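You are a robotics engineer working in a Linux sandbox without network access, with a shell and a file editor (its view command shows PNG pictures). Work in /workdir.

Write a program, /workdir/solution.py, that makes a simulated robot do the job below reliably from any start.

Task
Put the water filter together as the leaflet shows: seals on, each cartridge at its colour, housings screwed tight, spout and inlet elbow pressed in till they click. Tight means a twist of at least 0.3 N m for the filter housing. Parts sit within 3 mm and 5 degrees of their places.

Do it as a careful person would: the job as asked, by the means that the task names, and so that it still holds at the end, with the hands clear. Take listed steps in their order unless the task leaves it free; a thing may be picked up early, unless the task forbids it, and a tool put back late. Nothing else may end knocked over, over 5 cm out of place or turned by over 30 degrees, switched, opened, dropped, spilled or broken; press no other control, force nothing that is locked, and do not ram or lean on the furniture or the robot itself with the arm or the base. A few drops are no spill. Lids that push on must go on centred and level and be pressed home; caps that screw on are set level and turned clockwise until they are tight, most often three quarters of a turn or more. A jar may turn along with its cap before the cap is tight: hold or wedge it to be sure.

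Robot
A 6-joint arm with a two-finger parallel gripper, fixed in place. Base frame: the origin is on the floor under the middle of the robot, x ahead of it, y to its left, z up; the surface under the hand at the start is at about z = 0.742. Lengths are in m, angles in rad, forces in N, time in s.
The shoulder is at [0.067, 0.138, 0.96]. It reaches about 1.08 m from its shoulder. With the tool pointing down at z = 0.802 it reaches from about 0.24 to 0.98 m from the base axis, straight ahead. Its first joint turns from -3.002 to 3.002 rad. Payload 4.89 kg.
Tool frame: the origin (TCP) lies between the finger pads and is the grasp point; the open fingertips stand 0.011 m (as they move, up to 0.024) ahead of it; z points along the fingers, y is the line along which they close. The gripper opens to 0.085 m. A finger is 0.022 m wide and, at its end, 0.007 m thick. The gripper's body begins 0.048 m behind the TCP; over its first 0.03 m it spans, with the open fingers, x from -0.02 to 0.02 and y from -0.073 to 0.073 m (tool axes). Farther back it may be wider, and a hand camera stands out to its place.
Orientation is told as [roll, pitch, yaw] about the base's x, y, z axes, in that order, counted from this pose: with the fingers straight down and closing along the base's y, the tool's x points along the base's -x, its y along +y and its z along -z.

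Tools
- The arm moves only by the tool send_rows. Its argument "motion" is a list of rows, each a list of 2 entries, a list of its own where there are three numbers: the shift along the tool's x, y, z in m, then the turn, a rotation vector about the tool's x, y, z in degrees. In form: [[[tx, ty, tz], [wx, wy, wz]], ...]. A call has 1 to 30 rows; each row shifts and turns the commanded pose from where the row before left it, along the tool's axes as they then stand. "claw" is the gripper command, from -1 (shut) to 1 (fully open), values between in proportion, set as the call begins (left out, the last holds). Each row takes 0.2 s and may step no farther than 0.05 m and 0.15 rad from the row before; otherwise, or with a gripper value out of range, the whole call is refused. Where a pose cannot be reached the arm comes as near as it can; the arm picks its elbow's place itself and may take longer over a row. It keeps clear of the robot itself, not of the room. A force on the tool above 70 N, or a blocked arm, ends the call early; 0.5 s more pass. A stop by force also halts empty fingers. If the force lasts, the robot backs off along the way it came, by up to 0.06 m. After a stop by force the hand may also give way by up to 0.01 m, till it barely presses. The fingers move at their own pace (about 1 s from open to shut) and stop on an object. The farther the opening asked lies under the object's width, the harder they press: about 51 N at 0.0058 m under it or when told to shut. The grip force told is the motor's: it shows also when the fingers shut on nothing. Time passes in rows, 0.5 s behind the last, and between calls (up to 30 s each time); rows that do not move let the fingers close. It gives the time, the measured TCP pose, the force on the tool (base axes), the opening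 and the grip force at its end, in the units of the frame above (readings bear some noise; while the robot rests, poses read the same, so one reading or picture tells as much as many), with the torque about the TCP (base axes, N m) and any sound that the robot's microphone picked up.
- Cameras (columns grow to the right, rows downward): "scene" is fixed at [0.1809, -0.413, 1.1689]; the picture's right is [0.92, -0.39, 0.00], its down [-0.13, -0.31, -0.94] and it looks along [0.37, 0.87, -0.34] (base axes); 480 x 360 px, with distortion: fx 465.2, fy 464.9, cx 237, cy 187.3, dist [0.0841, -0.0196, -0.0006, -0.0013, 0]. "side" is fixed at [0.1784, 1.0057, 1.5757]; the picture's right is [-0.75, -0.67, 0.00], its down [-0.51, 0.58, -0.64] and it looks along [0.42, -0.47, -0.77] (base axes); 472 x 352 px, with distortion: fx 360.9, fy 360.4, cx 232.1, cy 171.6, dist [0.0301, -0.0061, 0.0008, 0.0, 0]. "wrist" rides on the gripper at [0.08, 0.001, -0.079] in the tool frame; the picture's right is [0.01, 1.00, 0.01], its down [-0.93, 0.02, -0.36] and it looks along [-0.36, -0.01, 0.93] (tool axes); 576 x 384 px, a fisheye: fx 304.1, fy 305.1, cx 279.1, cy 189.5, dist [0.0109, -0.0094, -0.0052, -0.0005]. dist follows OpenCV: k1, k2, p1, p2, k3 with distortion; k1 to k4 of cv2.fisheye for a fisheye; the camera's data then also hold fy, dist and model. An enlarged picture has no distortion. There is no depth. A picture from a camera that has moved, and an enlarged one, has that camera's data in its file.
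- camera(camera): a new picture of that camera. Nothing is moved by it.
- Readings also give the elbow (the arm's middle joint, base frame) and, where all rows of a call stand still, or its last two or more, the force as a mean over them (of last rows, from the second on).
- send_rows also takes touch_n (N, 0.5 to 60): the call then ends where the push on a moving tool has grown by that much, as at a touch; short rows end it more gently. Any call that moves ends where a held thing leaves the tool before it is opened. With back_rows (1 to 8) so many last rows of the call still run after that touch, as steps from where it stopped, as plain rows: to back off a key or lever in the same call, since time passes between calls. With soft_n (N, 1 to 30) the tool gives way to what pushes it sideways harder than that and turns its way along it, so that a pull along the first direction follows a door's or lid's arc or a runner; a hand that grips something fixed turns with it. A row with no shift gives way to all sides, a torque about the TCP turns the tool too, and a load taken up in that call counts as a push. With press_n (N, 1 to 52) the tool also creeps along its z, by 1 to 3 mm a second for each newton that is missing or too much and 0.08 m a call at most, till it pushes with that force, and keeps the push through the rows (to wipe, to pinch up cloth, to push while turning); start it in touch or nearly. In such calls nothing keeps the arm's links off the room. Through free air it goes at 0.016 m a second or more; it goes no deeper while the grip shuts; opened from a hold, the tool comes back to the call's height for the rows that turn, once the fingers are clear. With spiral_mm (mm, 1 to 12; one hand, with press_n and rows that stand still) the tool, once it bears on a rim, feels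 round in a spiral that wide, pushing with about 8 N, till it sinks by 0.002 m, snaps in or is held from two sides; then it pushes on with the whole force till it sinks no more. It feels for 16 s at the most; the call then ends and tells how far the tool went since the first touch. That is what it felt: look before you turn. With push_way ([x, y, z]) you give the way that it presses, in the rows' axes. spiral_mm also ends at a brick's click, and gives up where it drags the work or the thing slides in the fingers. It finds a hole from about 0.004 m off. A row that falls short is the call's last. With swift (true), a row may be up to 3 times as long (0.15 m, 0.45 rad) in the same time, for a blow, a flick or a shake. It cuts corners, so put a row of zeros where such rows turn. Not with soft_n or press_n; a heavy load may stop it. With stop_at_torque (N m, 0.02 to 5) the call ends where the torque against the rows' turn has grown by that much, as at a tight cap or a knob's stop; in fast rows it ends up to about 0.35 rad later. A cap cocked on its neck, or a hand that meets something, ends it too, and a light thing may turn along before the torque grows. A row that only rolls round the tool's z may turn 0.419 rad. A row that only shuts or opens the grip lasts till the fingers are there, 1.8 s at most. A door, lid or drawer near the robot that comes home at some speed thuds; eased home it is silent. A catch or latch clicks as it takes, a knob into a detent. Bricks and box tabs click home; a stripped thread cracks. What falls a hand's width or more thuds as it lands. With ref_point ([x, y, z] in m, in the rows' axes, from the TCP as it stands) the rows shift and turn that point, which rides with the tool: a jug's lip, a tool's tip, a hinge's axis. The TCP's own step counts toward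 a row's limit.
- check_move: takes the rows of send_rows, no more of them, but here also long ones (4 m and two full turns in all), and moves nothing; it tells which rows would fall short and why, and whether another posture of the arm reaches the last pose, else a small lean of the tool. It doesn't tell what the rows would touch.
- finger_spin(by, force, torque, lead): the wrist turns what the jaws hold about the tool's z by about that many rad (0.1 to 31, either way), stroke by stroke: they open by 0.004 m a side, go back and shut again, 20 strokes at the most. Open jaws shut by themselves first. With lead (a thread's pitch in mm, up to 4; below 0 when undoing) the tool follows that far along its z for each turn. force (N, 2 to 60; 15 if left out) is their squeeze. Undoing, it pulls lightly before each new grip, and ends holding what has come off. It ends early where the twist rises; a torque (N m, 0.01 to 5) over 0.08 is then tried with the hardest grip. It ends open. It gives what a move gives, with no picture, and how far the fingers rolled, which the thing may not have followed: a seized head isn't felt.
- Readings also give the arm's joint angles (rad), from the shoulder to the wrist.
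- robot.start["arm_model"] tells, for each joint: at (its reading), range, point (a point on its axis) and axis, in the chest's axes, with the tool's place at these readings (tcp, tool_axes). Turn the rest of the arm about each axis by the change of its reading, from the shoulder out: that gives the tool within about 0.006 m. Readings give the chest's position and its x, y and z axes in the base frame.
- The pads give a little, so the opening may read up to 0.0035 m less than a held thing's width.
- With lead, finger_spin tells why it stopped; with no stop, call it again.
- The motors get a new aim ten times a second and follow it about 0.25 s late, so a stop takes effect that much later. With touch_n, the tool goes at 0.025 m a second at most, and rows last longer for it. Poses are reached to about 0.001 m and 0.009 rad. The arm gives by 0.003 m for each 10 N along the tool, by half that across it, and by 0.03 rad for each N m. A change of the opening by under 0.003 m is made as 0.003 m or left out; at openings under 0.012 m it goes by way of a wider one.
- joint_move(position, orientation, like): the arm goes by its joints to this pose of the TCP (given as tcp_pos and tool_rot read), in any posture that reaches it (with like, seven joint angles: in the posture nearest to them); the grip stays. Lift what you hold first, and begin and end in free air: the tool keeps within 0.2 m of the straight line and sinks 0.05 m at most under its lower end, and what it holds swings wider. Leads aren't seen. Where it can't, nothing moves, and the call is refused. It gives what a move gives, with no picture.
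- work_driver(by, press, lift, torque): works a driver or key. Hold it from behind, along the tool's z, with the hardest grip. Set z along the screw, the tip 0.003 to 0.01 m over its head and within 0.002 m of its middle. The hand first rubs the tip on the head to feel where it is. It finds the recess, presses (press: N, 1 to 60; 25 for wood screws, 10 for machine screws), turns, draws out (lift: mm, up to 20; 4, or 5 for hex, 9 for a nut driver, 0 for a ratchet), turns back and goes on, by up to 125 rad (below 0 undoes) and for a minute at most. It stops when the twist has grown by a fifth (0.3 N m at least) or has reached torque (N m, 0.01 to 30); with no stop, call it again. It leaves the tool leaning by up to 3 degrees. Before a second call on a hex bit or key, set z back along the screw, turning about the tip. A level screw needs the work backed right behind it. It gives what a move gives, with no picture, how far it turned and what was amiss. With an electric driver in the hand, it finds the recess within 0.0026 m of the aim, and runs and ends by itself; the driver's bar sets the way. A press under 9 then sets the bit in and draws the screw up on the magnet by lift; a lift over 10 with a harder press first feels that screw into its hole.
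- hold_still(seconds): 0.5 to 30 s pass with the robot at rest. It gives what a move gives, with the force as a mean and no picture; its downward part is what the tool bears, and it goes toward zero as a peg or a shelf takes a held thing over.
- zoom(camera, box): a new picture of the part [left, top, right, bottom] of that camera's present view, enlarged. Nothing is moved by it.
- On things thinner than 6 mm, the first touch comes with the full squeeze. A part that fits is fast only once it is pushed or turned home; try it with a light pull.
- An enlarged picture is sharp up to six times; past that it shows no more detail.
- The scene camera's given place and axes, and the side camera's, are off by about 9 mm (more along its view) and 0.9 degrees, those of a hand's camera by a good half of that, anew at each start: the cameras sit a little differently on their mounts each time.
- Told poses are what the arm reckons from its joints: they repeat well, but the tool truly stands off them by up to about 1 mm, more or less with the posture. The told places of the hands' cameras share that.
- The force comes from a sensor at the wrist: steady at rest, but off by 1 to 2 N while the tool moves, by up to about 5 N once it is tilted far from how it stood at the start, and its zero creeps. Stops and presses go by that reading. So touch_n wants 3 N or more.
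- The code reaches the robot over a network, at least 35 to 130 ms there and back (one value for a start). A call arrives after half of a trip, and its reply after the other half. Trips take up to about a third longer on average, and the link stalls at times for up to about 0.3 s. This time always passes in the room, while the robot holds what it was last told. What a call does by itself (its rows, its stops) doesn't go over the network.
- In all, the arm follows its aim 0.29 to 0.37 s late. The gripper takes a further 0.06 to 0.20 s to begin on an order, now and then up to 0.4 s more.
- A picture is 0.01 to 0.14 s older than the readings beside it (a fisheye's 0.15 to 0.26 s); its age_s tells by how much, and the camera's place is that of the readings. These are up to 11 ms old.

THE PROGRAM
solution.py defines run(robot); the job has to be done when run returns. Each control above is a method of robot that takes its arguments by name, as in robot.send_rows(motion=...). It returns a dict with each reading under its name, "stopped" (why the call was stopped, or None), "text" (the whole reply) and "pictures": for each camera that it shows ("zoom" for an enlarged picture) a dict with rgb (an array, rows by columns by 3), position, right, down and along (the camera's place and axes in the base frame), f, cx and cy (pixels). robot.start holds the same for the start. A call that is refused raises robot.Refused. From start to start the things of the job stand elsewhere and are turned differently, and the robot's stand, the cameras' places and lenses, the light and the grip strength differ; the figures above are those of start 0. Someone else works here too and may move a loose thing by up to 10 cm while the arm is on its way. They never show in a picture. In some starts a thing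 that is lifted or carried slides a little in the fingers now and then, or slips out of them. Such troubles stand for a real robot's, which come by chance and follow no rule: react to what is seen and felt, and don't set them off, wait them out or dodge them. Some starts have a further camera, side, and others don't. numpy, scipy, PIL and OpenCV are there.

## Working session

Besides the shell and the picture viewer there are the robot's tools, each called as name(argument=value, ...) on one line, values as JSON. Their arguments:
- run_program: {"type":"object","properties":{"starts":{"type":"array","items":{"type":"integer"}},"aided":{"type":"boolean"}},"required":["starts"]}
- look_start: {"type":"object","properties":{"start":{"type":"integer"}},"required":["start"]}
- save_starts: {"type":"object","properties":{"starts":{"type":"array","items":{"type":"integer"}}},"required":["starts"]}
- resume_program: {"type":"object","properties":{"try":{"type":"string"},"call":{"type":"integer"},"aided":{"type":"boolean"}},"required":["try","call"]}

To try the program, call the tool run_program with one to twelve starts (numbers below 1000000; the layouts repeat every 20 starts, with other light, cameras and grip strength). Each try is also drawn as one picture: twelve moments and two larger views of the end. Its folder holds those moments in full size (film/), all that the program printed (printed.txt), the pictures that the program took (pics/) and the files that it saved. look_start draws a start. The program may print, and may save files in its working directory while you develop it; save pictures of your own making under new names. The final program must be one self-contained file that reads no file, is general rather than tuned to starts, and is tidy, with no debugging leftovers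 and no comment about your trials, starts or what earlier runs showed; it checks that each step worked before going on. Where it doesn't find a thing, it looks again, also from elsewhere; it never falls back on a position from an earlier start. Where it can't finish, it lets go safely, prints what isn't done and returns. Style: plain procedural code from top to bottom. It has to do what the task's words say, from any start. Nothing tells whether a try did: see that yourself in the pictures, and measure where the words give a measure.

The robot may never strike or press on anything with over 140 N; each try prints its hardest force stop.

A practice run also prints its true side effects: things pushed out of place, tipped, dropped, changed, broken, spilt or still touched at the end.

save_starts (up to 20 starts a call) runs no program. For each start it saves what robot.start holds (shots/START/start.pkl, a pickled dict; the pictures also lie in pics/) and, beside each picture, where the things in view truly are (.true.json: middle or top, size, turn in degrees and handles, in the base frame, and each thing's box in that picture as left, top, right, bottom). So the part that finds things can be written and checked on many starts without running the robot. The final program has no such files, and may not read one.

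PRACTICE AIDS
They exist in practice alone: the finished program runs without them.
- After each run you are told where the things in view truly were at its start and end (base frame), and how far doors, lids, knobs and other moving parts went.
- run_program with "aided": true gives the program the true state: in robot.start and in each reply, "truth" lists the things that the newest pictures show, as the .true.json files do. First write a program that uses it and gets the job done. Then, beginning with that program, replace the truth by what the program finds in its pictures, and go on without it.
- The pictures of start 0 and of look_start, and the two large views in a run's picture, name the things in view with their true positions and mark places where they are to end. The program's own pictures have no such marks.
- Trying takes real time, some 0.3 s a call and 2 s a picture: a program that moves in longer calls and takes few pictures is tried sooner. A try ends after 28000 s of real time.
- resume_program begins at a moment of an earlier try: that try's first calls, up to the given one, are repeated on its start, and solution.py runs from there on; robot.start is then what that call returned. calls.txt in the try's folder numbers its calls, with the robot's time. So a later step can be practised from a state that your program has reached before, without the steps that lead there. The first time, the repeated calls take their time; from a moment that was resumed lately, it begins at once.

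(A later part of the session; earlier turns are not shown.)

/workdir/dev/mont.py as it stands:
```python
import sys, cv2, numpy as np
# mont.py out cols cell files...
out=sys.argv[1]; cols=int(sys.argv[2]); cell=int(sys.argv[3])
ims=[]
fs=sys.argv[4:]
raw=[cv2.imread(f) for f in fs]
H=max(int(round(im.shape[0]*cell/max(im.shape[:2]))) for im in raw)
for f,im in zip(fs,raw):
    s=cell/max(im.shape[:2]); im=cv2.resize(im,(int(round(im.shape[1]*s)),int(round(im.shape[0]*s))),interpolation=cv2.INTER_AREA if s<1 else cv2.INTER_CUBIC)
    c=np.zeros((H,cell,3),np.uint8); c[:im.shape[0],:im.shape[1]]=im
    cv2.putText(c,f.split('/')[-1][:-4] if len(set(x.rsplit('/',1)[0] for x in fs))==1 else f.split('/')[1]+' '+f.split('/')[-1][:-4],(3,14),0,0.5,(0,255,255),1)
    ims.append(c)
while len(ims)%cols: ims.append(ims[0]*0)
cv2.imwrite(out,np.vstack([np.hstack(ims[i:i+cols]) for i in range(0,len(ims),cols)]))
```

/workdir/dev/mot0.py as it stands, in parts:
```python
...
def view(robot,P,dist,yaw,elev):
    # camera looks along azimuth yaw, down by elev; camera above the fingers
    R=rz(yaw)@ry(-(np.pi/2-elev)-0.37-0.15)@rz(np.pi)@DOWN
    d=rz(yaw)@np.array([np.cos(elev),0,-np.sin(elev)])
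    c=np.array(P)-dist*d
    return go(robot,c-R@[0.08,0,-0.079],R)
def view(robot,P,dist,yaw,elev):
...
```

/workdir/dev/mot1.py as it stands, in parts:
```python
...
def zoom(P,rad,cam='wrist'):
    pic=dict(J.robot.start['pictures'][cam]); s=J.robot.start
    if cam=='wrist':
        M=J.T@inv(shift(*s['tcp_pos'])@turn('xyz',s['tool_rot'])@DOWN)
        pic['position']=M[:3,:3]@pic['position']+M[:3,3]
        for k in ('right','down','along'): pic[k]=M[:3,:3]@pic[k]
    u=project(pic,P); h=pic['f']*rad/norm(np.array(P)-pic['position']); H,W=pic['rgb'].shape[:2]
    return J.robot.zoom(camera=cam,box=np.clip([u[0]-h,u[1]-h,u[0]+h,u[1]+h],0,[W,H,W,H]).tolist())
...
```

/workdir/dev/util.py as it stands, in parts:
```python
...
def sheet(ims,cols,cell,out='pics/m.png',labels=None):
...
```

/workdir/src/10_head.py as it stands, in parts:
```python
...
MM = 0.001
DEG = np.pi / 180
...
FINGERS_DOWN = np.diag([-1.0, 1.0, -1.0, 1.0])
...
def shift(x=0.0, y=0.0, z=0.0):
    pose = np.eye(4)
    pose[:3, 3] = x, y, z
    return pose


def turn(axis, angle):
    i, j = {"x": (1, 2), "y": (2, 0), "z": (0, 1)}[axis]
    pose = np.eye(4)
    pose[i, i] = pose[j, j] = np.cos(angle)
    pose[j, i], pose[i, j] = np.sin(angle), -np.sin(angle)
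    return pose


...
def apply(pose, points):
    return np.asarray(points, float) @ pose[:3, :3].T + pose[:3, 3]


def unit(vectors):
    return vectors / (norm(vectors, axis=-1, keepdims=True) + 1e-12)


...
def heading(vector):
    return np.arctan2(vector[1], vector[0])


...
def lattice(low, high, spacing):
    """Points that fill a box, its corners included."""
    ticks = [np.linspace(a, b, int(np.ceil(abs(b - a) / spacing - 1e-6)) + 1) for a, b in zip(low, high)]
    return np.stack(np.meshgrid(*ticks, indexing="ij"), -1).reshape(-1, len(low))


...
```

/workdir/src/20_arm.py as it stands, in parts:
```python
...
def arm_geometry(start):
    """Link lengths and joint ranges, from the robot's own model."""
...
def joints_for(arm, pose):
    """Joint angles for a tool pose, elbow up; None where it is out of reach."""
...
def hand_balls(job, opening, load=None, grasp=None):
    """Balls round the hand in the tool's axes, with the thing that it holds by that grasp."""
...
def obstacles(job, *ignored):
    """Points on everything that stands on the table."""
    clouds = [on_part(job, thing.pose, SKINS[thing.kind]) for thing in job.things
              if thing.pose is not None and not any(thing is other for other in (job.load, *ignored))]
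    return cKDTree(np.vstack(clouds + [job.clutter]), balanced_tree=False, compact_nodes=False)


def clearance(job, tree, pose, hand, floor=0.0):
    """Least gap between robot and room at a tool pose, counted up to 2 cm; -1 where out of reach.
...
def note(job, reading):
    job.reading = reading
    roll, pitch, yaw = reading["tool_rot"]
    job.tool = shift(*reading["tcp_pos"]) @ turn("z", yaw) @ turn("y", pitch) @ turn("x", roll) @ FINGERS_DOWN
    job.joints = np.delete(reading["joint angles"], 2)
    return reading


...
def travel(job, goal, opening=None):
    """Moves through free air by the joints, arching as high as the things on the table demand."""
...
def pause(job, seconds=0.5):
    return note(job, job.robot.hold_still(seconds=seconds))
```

View /workdir/pics/m.png

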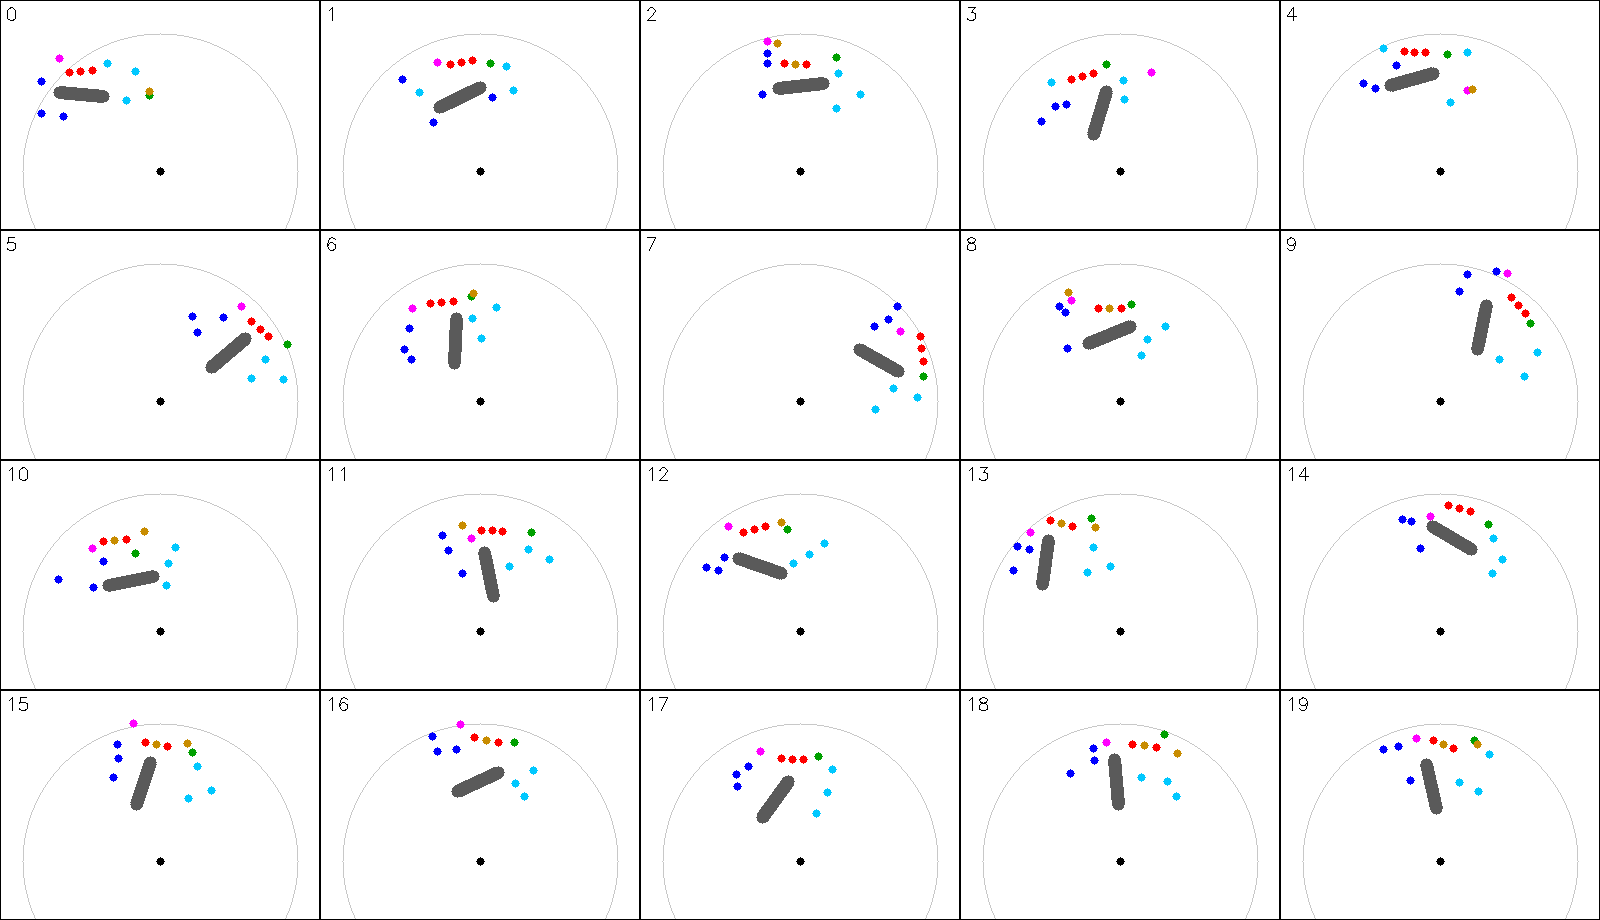

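View /workdir/pics/m2.png

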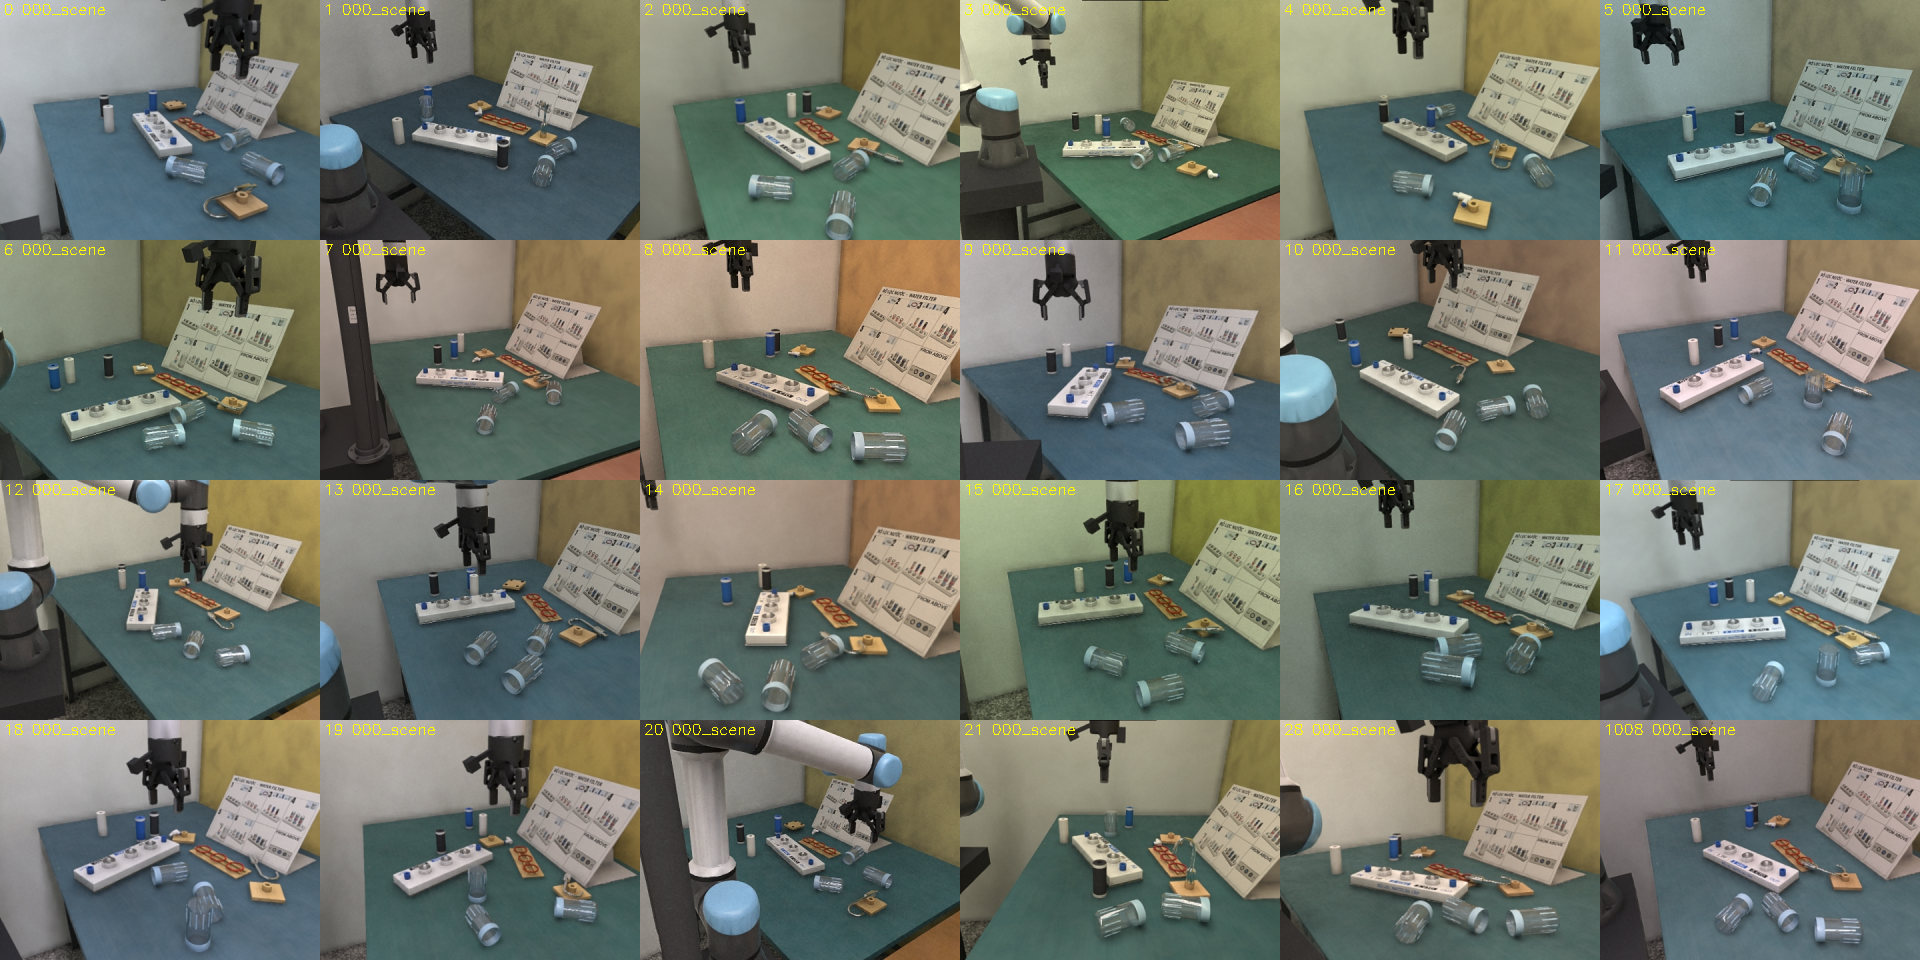

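```bash
cd /workdir && cat > src/30_camera.py <<'E'
# ---------------------------------------------------------------- pictures

def camera_pose(picture):
    pose = np.eye(4)
    pose[:3] = np.c_[picture["right"], picture["down"], picture["along"], picture["position"]]
    return pose


def eye_of(job, view):
    """The camera's true pose for a view: the told one, corrected for how it sits on its bracket."""
    return view.told @ job.bracket


def pixels(view, points):
    """Where points, given in the camera's axes, lie in the picture."""
    if view.fisheye is None:
        return points[..., :2] / np.maximum(points[..., 2:], 0.01) * view.focal + view.centre
    radius = np.hypot(points[..., 0], points[..., 1]) + 1e-9
    angle = np.arctan2(radius, points[..., 2])
    stretch = np.polyval([*view.fisheye[::-1], 1], np.minimum(angle, 1.3) ** 2)
    return points[..., :2] * (angle * stretch / radius)[..., None] * view.focal + view.centre


def project(job, view, points):
    return pixels(view, apply(inv(eye_of(job, view)), points))


def view_from(job, picture):
    return SimpleNamespace(
        rgb=picture["rgb"].astype(np.float32), told=camera_pose(picture), tool=job.tool,
        opening=job.reading["opening"], centre=np.array([picture["cx"], picture["cy"]]),
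        focal=np.array([picture["f"], picture.get("fy", picture["f"])]),
        fisheye=picture["dist"] if picture.get("model") == "fisheye" else None)


def wide_view(job):
    return view_from(job, job.robot.camera(camera="wrist")["pictures"]["wrist"])


def close_view(job, point, radius):
    """An enlarged picture of what lies within radius of a point."""
    local = apply(inv(job.tool @ job.camera), point)
    size = np.array(job.lens.rgb.shape[1::-1])
    half = np.clip(job.lens.focal[0] * np.arctan2(radius, norm(local)), 40, size[1] / 2 - 2)
    middle = np.clip(pixels(job.lens, local), half + 1, size - half - 1)
    box = np.r_[middle - half, middle + half].tolist()
    return view_from(job, job.robot.zoom(camera="wrist", box=box)["pictures"]["zoom"])


def go_and_look(job, point, distance, earlier, spin=False):
    """Takes the camera to where it sees a point from another side than in the earlier views.

    With spin the hand is also turned otherwise than it was then.
    """
    tree, hand = obstacles(job), hand_balls(job, job.reading["opening"], job.load, job.grasp)
    sides = [unit(view.told[:3, 3] - point) for view in earlier]
    options = []
    for slant, bearing in [(0, 0)] + [(s, b) for s in (18, 34) for b in range(0, 360, 30)]:
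        sight = turn("z", bearing * DEG) @ turn("y", slant * DEG) @ turn("z", -bearing * DEG)
        novelty = min([norm(sight[:3, 2] - side) for side in sides] + [0.75])
        blocked = tree.query(point + np.arange(0.06, 0.2, 0.01)[:, None] * sight[:3, 2])[0].min() < 0.015
        for yaw in np.arange(0, 360, 30) * DEG:
            pose = (shift(*point) @ sight @ shift(z=distance) @ turn("z", yaw) @ turn("y", 12 * DEG)
                    @ FINGERS_DOWN @ shift(*-job.camera[:3, 3]))
            joints = joints_for(job.arm, pose)
            if joints is not None:
                turned = min([norm(pose[:3, 0] - view.tool[:3, 0]) for view in earlier] + [1.3])
                effort = np.abs(joints - job.joints) @ [2, 2, 1, 1, 1, 1]
                options.append((novelty + spin * 0.5 * turned - 0.5 * blocked - 0.07 * effort, pose))
    for _, pose in sorted(options, key=lambda option: -option[0]):
        if clearance(job, tree, pose, hand) > 0.019:
            travel(job, pose)
            pause(job)
            return
    raise RuntimeError("there is no place to look from")


E
cat src/10_head.py src/20_arm.py src/30_camera.py > solution.py; cat >> solution.py <<'E'
import pickle,time
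def run(robot):
    job=SimpleNamespace(robot=robot,arm=arm_geometry(robot.start),mm=MM,table=.742,things=[],clutter=np.zeros((1,3)),walls=np.zeros((0,3)),load=None,grasp=None,bracket=np.eye(4))
    note(job,robot.start); job.lens=view_from(job,robot.start['pictures']['wrist']); job.camera=inv(job.tool)@job.lens.told
    T={}; D={'survey':[],'szoom':[],'lens':job.lens}; t0=time.time()
    def tr(r):
        for t in r['truth']:
            if not any(k[0]==t['name'] and norm(np.array(k[1])-t['centre'])<.02 for k in T): T[(t['name'],tuple(t['centre']))]=t
    tr(robot.start); B=[t for t in T.values() if t['name']=='filter base'][0]; az=heading(B['centre']-job.arm.shoulder)
    for r,lean,pans in ((.52,0,(-40,-20,0,20,40)),(.8,-6,(30,10,-10,-30))):
        for a in pans:
            travel(job,shift(*job.arm.shoulder[:2],job.table+.34)@turn('z',az+a*DEG)@shift(r)@turn('y',-lean*DEG)@FINGERS_DOWN); pause(job)
            rr=robot.camera(camera='wrist'); tr(rr); D['survey'].append(view_from(job,rr['pictures']['wrist']))
            D['szoom'].append(view_from(job,robot.zoom(camera='wrist',box=[100,1,460,275])['pictures']['zoom']))
    cl=[]
    for t in T.values():
        s=np.array(t['size'])/2
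        if t['name']=='leaflet': cl.append(apply(shift(*t['centre'])@turn('z',t['yaw']*DEG),lattice(-s,s,.02)))
        elif t['name']!='filter base': cl.append(lattice((*(np.array(t['centre'][:2])-.02),t['foot_top_z'][0]),(*(np.array(t['centre'][:2])+.02),t['foot_top_z'][1]),.02))
    job.clutter=np.vstack(cl); V=[]
    for i in range(6):
        p=apply(shift(*B['centre'])@turn('z',B['yaw']*DEG),[(-.08,.08)[i%2],0,0]); go_and_look(job,p,(.22,.22,.32)[i%3],V,True); V.append(close_view(job,p,.11))
    D['base']=V; D['close']=[]; done=set()
    for t in sorted(T.values(),key=lambda t:heading(t['centre'])):
        n=t['name']; rad={'filter housing':.09,'filter spout':.11,'inlet elbow':.06,'housing seal':.05,'blue filter cartridge':.07,'white filter cartridge':.07,'black filter cartridge':.07}.get(n)
        if rad is None or n in done: continue
        if n=='housing seal': done.add(n)
        V=[]; p=np.array(t['centre'])
        for i in range(3 if n in('filter spout','inlet elbow') else 2):
            go_and_look(job,p,.27,V); V.append(close_view(job,p,rad))
        D['close'].append((t,V))
    D['truth']=list(T.values()); D['arm']=job.arm
    for v in D['survey']+D['szoom']+D['base']+[v for t,V in D['close'] for v in V]: v.rgb=v.rgb.astype(np.uint8)
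    pickle.dump(D,open('data.pkl','wb')); print('real',time.time()-t0)
E
```

```text
(no output)
```

run_program(starts=[0,1,7,8], aided=true)

```text
start 0: the program ran to its end; ended at 129 s after 114 calls; force stops 0; side effects: none; picture: runs/018_start0/film.png
truly, at the start (base frame, m): filter base middle [0.572, 0.523, 0.771], turned -95.0 degrees; housing seal middle [0.716, 0.601, 0.76], turned -86.0 degrees; white filter cartridge middle [0.424, 0.643, 0.79], turned 133.0 degrees; housing seal middle [0.721, 0.527, 0.76], turned -86.0 degrees; blue filter cartridge middle [0.656, 0.789, 0.79], turned 106.0 degrees; housing seal middle [0.727, 0.453, 0.76], turned -86.0 degrees; black filter cartridge middle [0.444, 0.793, 0.79], turned -148.0 degrees; filter housing middle [0.53, 0.224, 0.77], turned -73.0 degrees; filter housing middle [0.721, 0.165, 0.77], turned 101.0 degrees; filter housing middle [0.776, 0.351, 0.77], turned 17.0 degrees; filter spout middle [0.566, 0.072, 0.76], turned -130.0 degrees; inlet elbow middle [0.813, 0.673, 0.751], turned 128.0 degrees; spout holder middle [0.587, 0.068, 0.758], turned 96.0 degrees
truly, at the end (base frame, m): filter base middle [0.572, 0.523, 0.771], turned -95.0 degrees; housing seal middle [0.716, 0.601, 0.76], turned -86.0 degrees; white filter cartridge middle [0.424, 0.643, 0.79], turned 133.0 degrees; housing seal middle [0.721, 0.527, 0.76], turned -86.0 degrees; blue filter cartridge middle [0.656, 0.789, 0.79], turned 106.0 degrees; housing seal middle [0.727, 0.453, 0.76], turned -86.0 degrees; black filter cartridge middle [0.444, 0.793, 0.79], turned -148.0 degrees; filter housing middle [0.53, 0.224, 0.77], turned -73.0 degrees; filter housing middle [0.721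, 0.165, 0.77], turned 101.0 degrees; filter housing middle [0.776, 0.351, 0.77], turned 17.0 degrees; filter spout middle [0.566, 0.072, 0.76], turned -130.0 degrees; inlet elbow middle [0.813, 0.673, 0.751], turned 128.0 degrees; elbow holder middle [0.755, 0.786, 0.758], turned 95.0 degrees
real 91.74959397315979

start 1: the program ran to its end; ended at 139 s after 114 calls; force stops 0; side effects: none; picture: runs/018_start1/film.png
truly, at the start (base frame, m): filter base middle [0.55, 0.134, 0.779], turned 115.0 degrees; housing seal middle [0.772, 0.199, 0.768], turned -80.0 degrees; white filter cartridge middle [0.386, 0.309, 0.799], turned -109.0 degrees; housing seal middle [0.785, 0.123, 0.768], turned -80.0 degrees; blue filter cartridge middle [0.672, 0.516, 0.799], turned -133.0 degrees; housing seal middle [0.798, 0.048, 0.768], turned -80.0 degrees; black filter cartridge middle [0.549, -0.085, 0.799], turned 100.0 degrees; filter housing middle [0.581, 0.401, 0.803], turned -78.0 degrees; filter housing middle [0.597, -0.222, 0.777], turned -55.0 degrees; filter housing middle [0.755, -0.179, 0.777], turned -10.0 degrees; filter spout middle [0.778, -0.073, 0.842], turned -83.0 degrees; inlet elbow middle [0.785, 0.286, 0.762], turned -42.0 degrees
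truly, at the end (base frame, m): filter base middle [0.55, 0.134, 0.779], turned 115.0 degrees; housing seal middle [0.772, 0.199, 0.768], turned -80.0 degrees; white filter cartridge middle [0.386, 0.309, 0.799], turned -109.0 degrees; housing seal middle [0.785, 0.123, 0.768], turned -80.0 degrees; blue filter cartridge middle [0.672, 0.516, 0.799], turned -133.0 degrees; housing seal middle [0.798, 0.048, 0.768], turned -80.0 degrees; black filter cartridge middle [0.549, -0.085, 0.799], turned 100.0 degrees; filter housing middle [0.581, 0.401, 0.803], turned -78.0 degrees; filter housing middle [0.597, -0.222, 0.777], turned -55.0 degrees; filter housing middle [0.755, -0.179, 0.777], turned -10.0 degrees; filter spout middle [0.778, -0.073, 0.842], turned -83.0 degrees; inlet elbow middle [0.785, 0.286, 0.762], turned -42.0 degrees; elbow holder middle [0.84, 0.33, 0.765], turned -98.0 degrees
real 97.15626955032349

start 7: the program ran to its end; ended at 140 s after 114 calls; force stops 0; side effects: none; picture: runs/018_start7/film.png
truly, at the start (base frame, m): filter base middle [0.329, -0.528, 0.765], turned -119.0 degrees; housing seal middle [0.487, -0.801, 0.757], turned -172.0 degrees; white filter cartridge middle [0.693, -0.651, 0.783], turned -51.0 degrees; housing seal middle [0.407, -0.813, 0.757], turned -172.0 degrees; blue filter cartridge middle [0.606, -0.589, 0.783], turned 6.0 degrees; housing seal middle [0.326, -0.824, 0.757], turned -172.0 degrees; black filter cartridge middle [0.555, -0.496, 0.783], turned 20.0 degrees; filter housing middle [0.142, -0.624, 0.764], turned -92.0 degrees; filter housing middle [0.005, -0.5, 0.764], turned 149.0 degrees; filter housing middle [0.086, -0.784, 0.764], turned 146.0 degrees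; filter spout middle [0.226, -0.822, 0.755], turned -16.0 degrees; inlet elbow middle [0.522, -0.668, 0.746], turned 41.0 degrees
truly, at the end (base frame, m): filter base middle [0.329, -0.528, 0.765], turned -119.0 degrees; housing seal middle [0.487, -0.801, 0.757], turned -172.0 degrees; white filter cartridge middle [0.693, -0.651, 0.783], turned -51.0 degrees; housing seal middle [0.407, -0.813, 0.757], turned -172.0 degrees; blue filter cartridge middle [0.606, -0.589, 0.783], turned 6.0 degrees; housing seal middle [0.326, -0.824, 0.757], turned -172.0 degrees; black filter cartridge middle [0.555, -0.496, 0.783], turned 20.0 degrees; filter housing middle [0.142, -0.624, 0.764], turned -92.0 degrees; filter housing middle [0.005, -0.5, 0.764], turned 149.0 degrees; filter housing middle [0.086, -0.784, 0.764], turned 146.0 degrees; filter spout middle [0.226, -0.822, 0.755], turned -16.0 degrees; inlet elbow middle [0.522, -0.668, 0.746], turned 41.0 degrees; elbow holder middle [0.595, -0.736, 0.753], turned -177.0 degrees; seal holder middle [0.407, -0.813, 0.747], turned -172.0 degrees; spout holder middle [0.212, -0.793, 0.753], turned -168.0 degrees
real 97.39551067352295

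start 8: the program crashed; ended at 130 s after 103 calls; force stops 0; side effects: none; picture: runs/018_start8/film.png
truly, at the start (base frame, m): filter base middle [0.502, 0.069, 0.767], turned -68.0 degrees; housing seal middle [0.68, 0.142, 0.757], turned -92.0 degrees; white filter cartridge middle [0.413, 0.353, 0.786], turned -118.0 degrees; housing seal middle [0.677, 0.067, 0.757], turned -92.0 degrees; blue filter cartridge middle [0.647, 0.361, 0.786], turned -91.0 degrees; housing seal middle [0.674, -0.008, 0.757], turned -92.0 degrees; black filter cartridge middle [0.69, 0.401, 0.786], turned 2.0 degrees; filter housing middle [0.471, -0.185, 0.766], turned -104.0 degrees; filter housing middle [0.366, -0.14, 0.766], turned 33.0 degrees; filter housing middle [0.556, -0.306, 0.766], turned 149.0 degrees; filter spout middle [0.705, -0.074, 0.762], turned -91.0 degrees; inlet elbow middle [0.728, 0.322, 0.748], turned 42.0 degrees; seal holder middle [0.677, 0.067, 0.747], turned -92.0 degrees; elbow holder middle [0.786, 0.345, 0.755], turned -147.0 degrees
truly, at the end (base frame, m): filter base middle [0.502, 0.069, 0.767], turned -68.0 degrees; housing seal middle [0.68, 0.142, 0.757], turned -92.0 degrees; white filter cartridge middle [0.413, 0.353, 0.786], turned -118.0 degrees; housing seal middle [0.677, 0.067, 0.757], turned -92.0 degrees; blue filter cartridge middle [0.647, 0.361, 0.786], turned -91.0 degrees; housing seal middle [0.674, -0.008, 0.757], turned -92.0 degrees; black filter cartridge middle [0.69, 0.401, 0.786], turned 2.0 degrees; filter housing middle [0.471, -0.185, 0.766], turned -104.0 degrees; filter housing middle [0.366, -0.14, 0.766], turned 33.0 degrees; filter housing middle [0.556, -0.306, 0.766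], turned 149.0 degrees; filter spout middle [0.705, -0.074, 0.762], turned -91.0 degrees; inlet elbow middle [0.728, 0.322, 0.748], turned 42.0 degrees; elbow holder middle [0.786, 0.345, 0.755], turned -147.0 degrees
Traceback (most recent call last):
  File "solution.py", line 458, in run
    go_and_look(job,p,.27,V); V.append(close_view(job,p,rad))
    ~~~~~~~~~~~^^^^^^^^^^^^^
  File "solution.py", line 423, in go_and_look
    travel(job, pose)
    ~~~~~~^^^^^^^^^^^
  File "solution.py", line 341, in travel
    follow(job, route, opening)
    ~~~~~~^^^^^^^^^^^^^^^^^^^^^
  File "solution.py", line 287, in follow
    raise RuntimeError(stopped.split(";")[0])
RuntimeError: stopped in row 3: the arm was blocked (hand on something outside)
```

```bash
cd /workdir; ls -la runs/017*
```

```text
ls: cannot access 'runs/017*': No such file or directory
```

```bash
cd /workdir && ls runs/018_start0 runs/018_start8/film; python dev/mont.py pics/m2.png 3 480 $(ls runs/018_start8/film/* | tail -3); python - <<'E'
import pickle,sys; sys.path.insert(0,'dev'); from util import *
D=pickle.load(open('runs/018_start7/data.pkl','rb'))
print([t for t in D['truth'] if 'leaf' in t['name'] or 'holder' in t['name']], [t['name'] for t in D['truth']]); print(D['szoom'][0].rgb.shape,D['szoom'][0].focal)
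sheet([v.rgb for v in D['survey']],3,576)
E
```

```text
runs/018_start0:
calls.txt
data.pkl
film
film.png
pics
printed.txt
solution.py

runs/018_start8/film:
00_0s.png
01_11s.png
02_23s.png
03_36s.png
04_47s.png
05_61s.png
06_67s.png
07_81s.png
08_93s.png
09_107s.png
10_122s.png
11_130s.png
[{'name': 'spout holder', 'centre': [0.212, -0.793, 0.753], 'size': [0.07, 0.078, 0.03], 'yaw': -168.0, 'tilt': 0, 'foot_top_z': [0.739, 0.768]}, {'name': 'elbow holder', 'centre': [0.595, -0.736, 0.753], 'size': [0.07, 0.078, 0.03], 'yaw': -177.0, 'tilt': 0, 'foot_top_z': [0.739, 0.768]}, {'name': 'seal holder', 'centre': [0.407, -0.813, 0.747], 'size': [0.242, 0.07, 0.016], 'yaw': -172.0, 'tilt': 0, 'foot_top_z': [0.738, 0.755]}, {'name': 'leaflet', 'centre': [0.434, -0.988, 0.875], 'size': [0.434, 0.199, 0.274], 'yaw': -174.0, 'tilt': 0, 'foot_top_z': [0.738, 1.012]}] ['filter base', 'housing seal', 'white filter cartridge', 'housing seal', 'blue filter cartridge', 'housing seal', 'black filter cartridge', 'filter housing', 'filter housing', 'filter housing', 'filter spout', 'inlet elbow', 'spout holder', 'elbow holder', 'seal holder', 'leaflet']
(576, 576, 3) [356.9 356.9]
```

View /workdir/pics/m2.png

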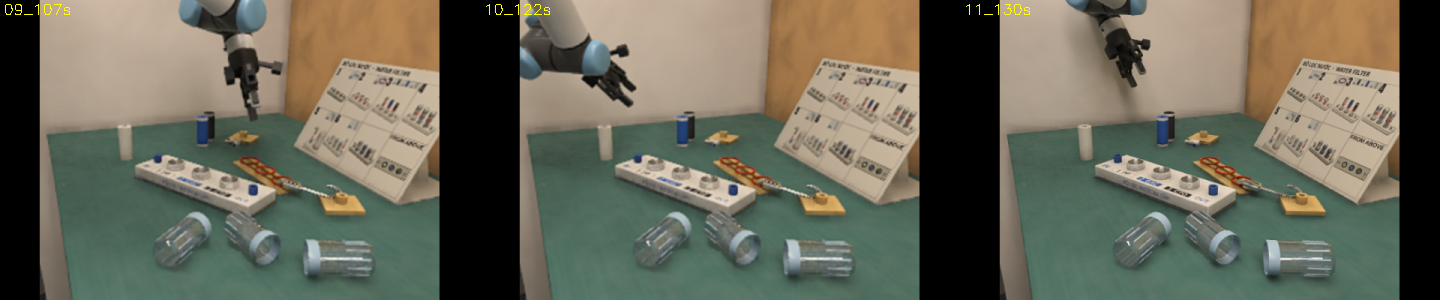

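View /workdir/pics/m.png

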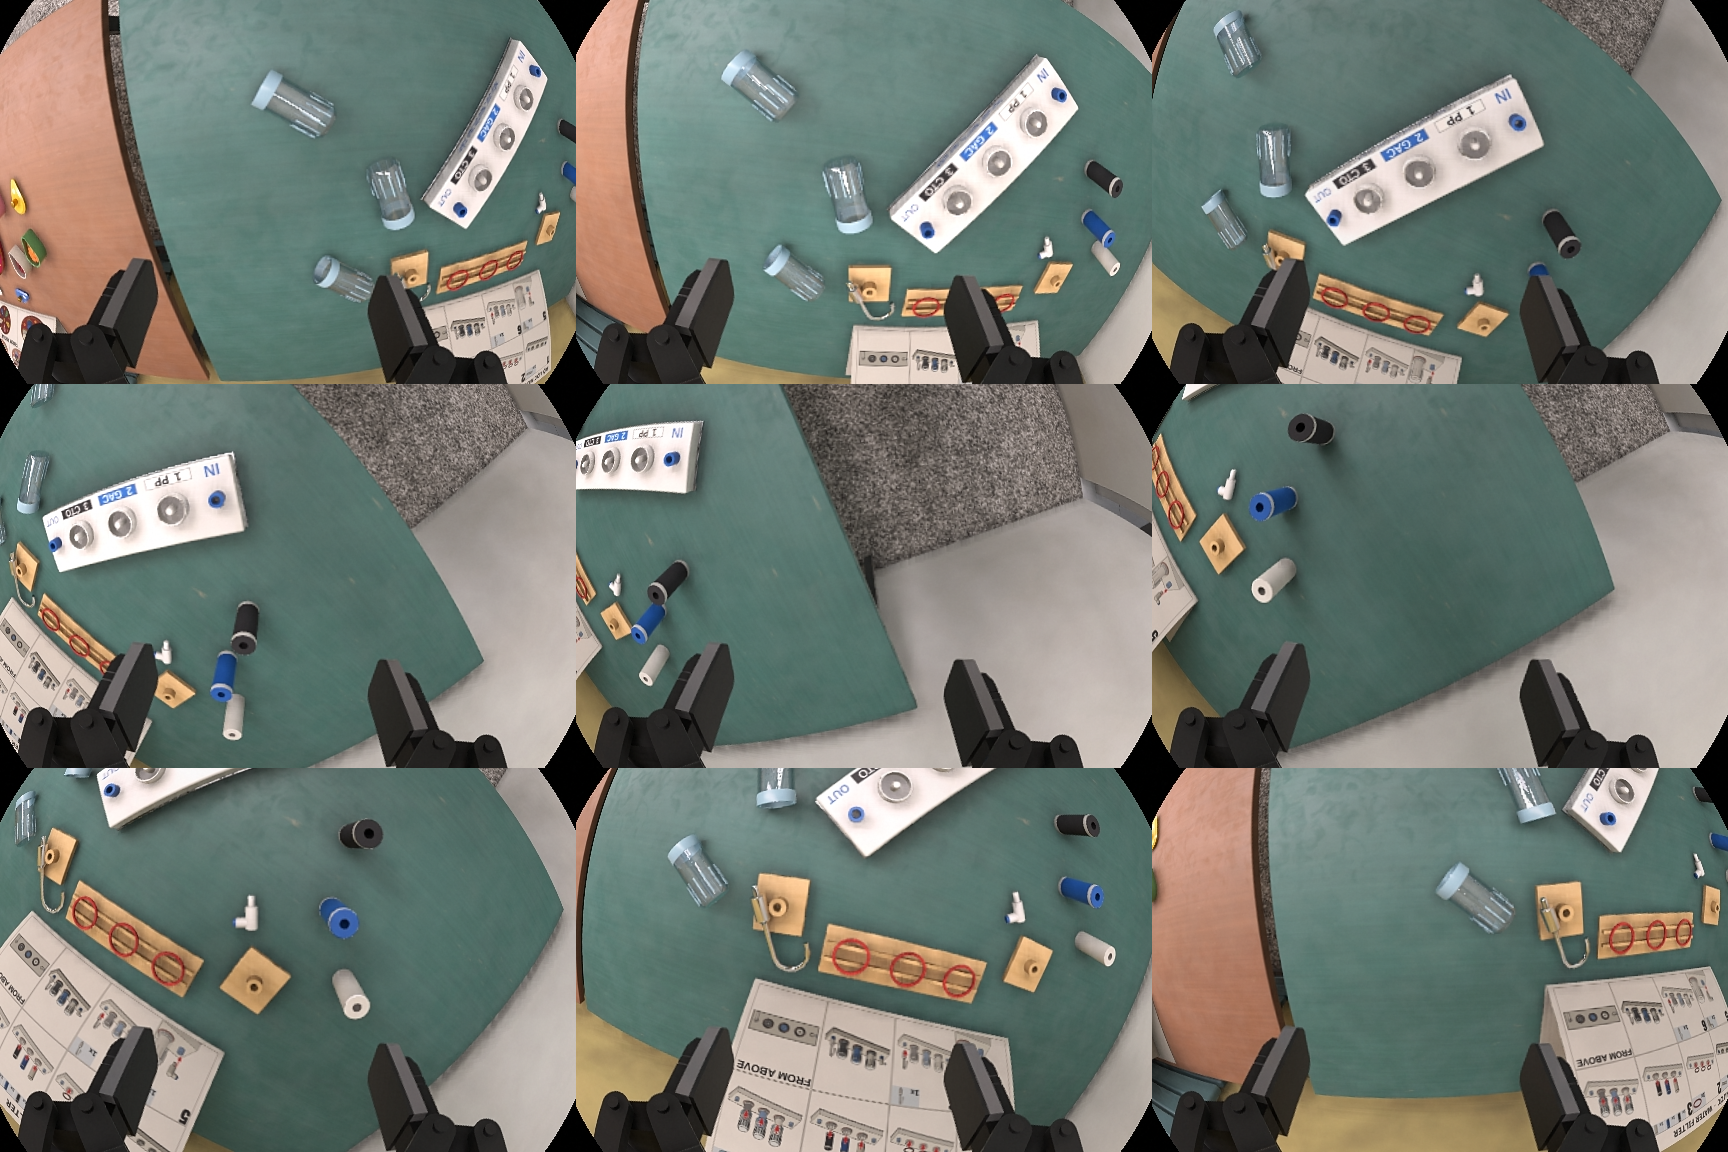

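```bash
cd /workdir
cp solution.py dev/collect_full.py; n=$(cat src/10_head.py src/20_arm.py src/30_camera.py | wc -l); tail -n +$((n+1)) solution.py > dev/collect.py; rm dev/collect_full.py
python - <<'E'
import pickle,sys; sys.path.insert(0,'dev'); from util import *
for s in (0,1,7):
    D=pickle.load(open(f'runs/018_start{s}/data.pkl','rb'))
    o=[]
    for v in D['survey']+D['base']+[V[0] for t,V in D['close']][:5]:
        p=v.rgb.reshape(-1,3).astype(float); m=(p[:,0]<.8*p[:,1])&(p[:,1]>30); o.append(np.median(p[m],0).astype(int).tolist())
    print(o)
ims=[]
for s in list(range(22))+[28,1008]:
    st=pickle.load(open(f'shots/{s}/start.pkl','rb')); ims.append(st['pictures']['wrist']['rgb']); print(s,np.round(st['tcp_pos'],2),np.round(st['tool_rot'],1),end='; ')
sheet(ims,6,300)
print(st.keys())
E
```

```text
[[93, 128, 145], [95, 131, 148], [96, 132, 149], [86, 118, 134], [85, 120, 137], [89, 123, 140], [72, 101, 115], [85, 118, 134], [89, 122, 137], [74, 103, 123], [80, 109, 129], [73, 101, 120], [77, 106, 126], [73, 96, 114], [85, 113, 134], [81, 109, 130], [73, 101, 120], [83, 112, 134], [67, 92, 108], [78, 103, 122]]
[[76, 100, 117], [77, 100, 118], [67, 88, 103], [69, 89, 105], [69, 89, 105], [61, 79, 92], [63, 83, 97], [67, 87, 102], [72, 94, 109], [67, 90, 103], [69, 90, 103], [70, 92, 105], [66, 91, 105], [62, 86, 100], [67, 91, 106], [70, 93, 107], [68, 91, 105], [80, 103, 116], [66, 89, 103], [66, 89, 101]]
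[[90, 120, 112], [94, 125, 117], [79, 106, 99], [84, 111, 104], [84, 114, 107], [76, 100, 94], [78, 104, 98], [82, 109, 102], [82, 109, 101], [72, 92, 84], [70, 89, 81], [46, 59, 86], [68, 87, 79], [69, 89, 81], [70, 91, 82], [65, 86, 82], [76, 96, 87], [81, 103, 95], [76, 97, 87], [65, 82, 74]]
0 [0.55 0.11 1.05] [0. 0. 0.]; 1 [0.47 0.22 1.09] [-0.  0.  0.]; 2 [0.55 0.13 1.  ] [-0.  0. -0.]; 3 [0.23 0.37 1.  ] [ 0.  0. -0.]; 4 [ 0.54 -0.03  1.09] [-0.  0.  0.]; 5 [ 0.36 -0.26  1.05] [ 0. -0.  0.]; 6 [ 0.55 -0.11  1.08] [0. 0. 0.]; 7 [ 0.4  -0.33  1.06] [0. 0. 0.]; 8 [0.49 0.24 1.02] [0. 0. 0.]; 9 [ 0.41 -0.24  1.02] [0. 0. 0.]; 10 [0.53 0.19 1.06] [0. 0. 0.]; 11 [0.52 0.21 1.03] [0. 0. 0.]; 12 [ 0.56 -0.04  1.  ] [0. 0. 0.]; 13 [0.45 0.25 1.  ] [ 0.  0. -0.]; 14 [0.43 0.24 1.08] [ 0. -0.  0.]; 15 [ 0.57 -0.13  1.  ] [0. 0. 0.]; 16 [0.56 0.   1.05] [ 0.  0. -0.]; 17 [0.41 0.29 1.04] [0. 0. 0.]; 18 [ 0.54 -0.21  1.04] [0. 0. 0.]; 19 [ 0.61 -0.21  1.04] [0. 0. 0.]; 20 [0.55 0.1  1.01] [0. 0. 0.]; 21 [0.56 0.02 1.06] [0. 0. 0.]; 28 [ 0.34 -0.28  1.04] [-0.  0. -0.]; 1008 [0.48 0.36 0.99] [0. 0. 0.]; dict_keys(['stopped', 'text', 'clock', 'tcp_pos', 'tool_rot', 'ft_force', 'wrist_torque', 'opening', 'finger_force', 'joint angles', 'elbow', 'chest position', 'chest axes', 'pictures', 'arm_model'])
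```

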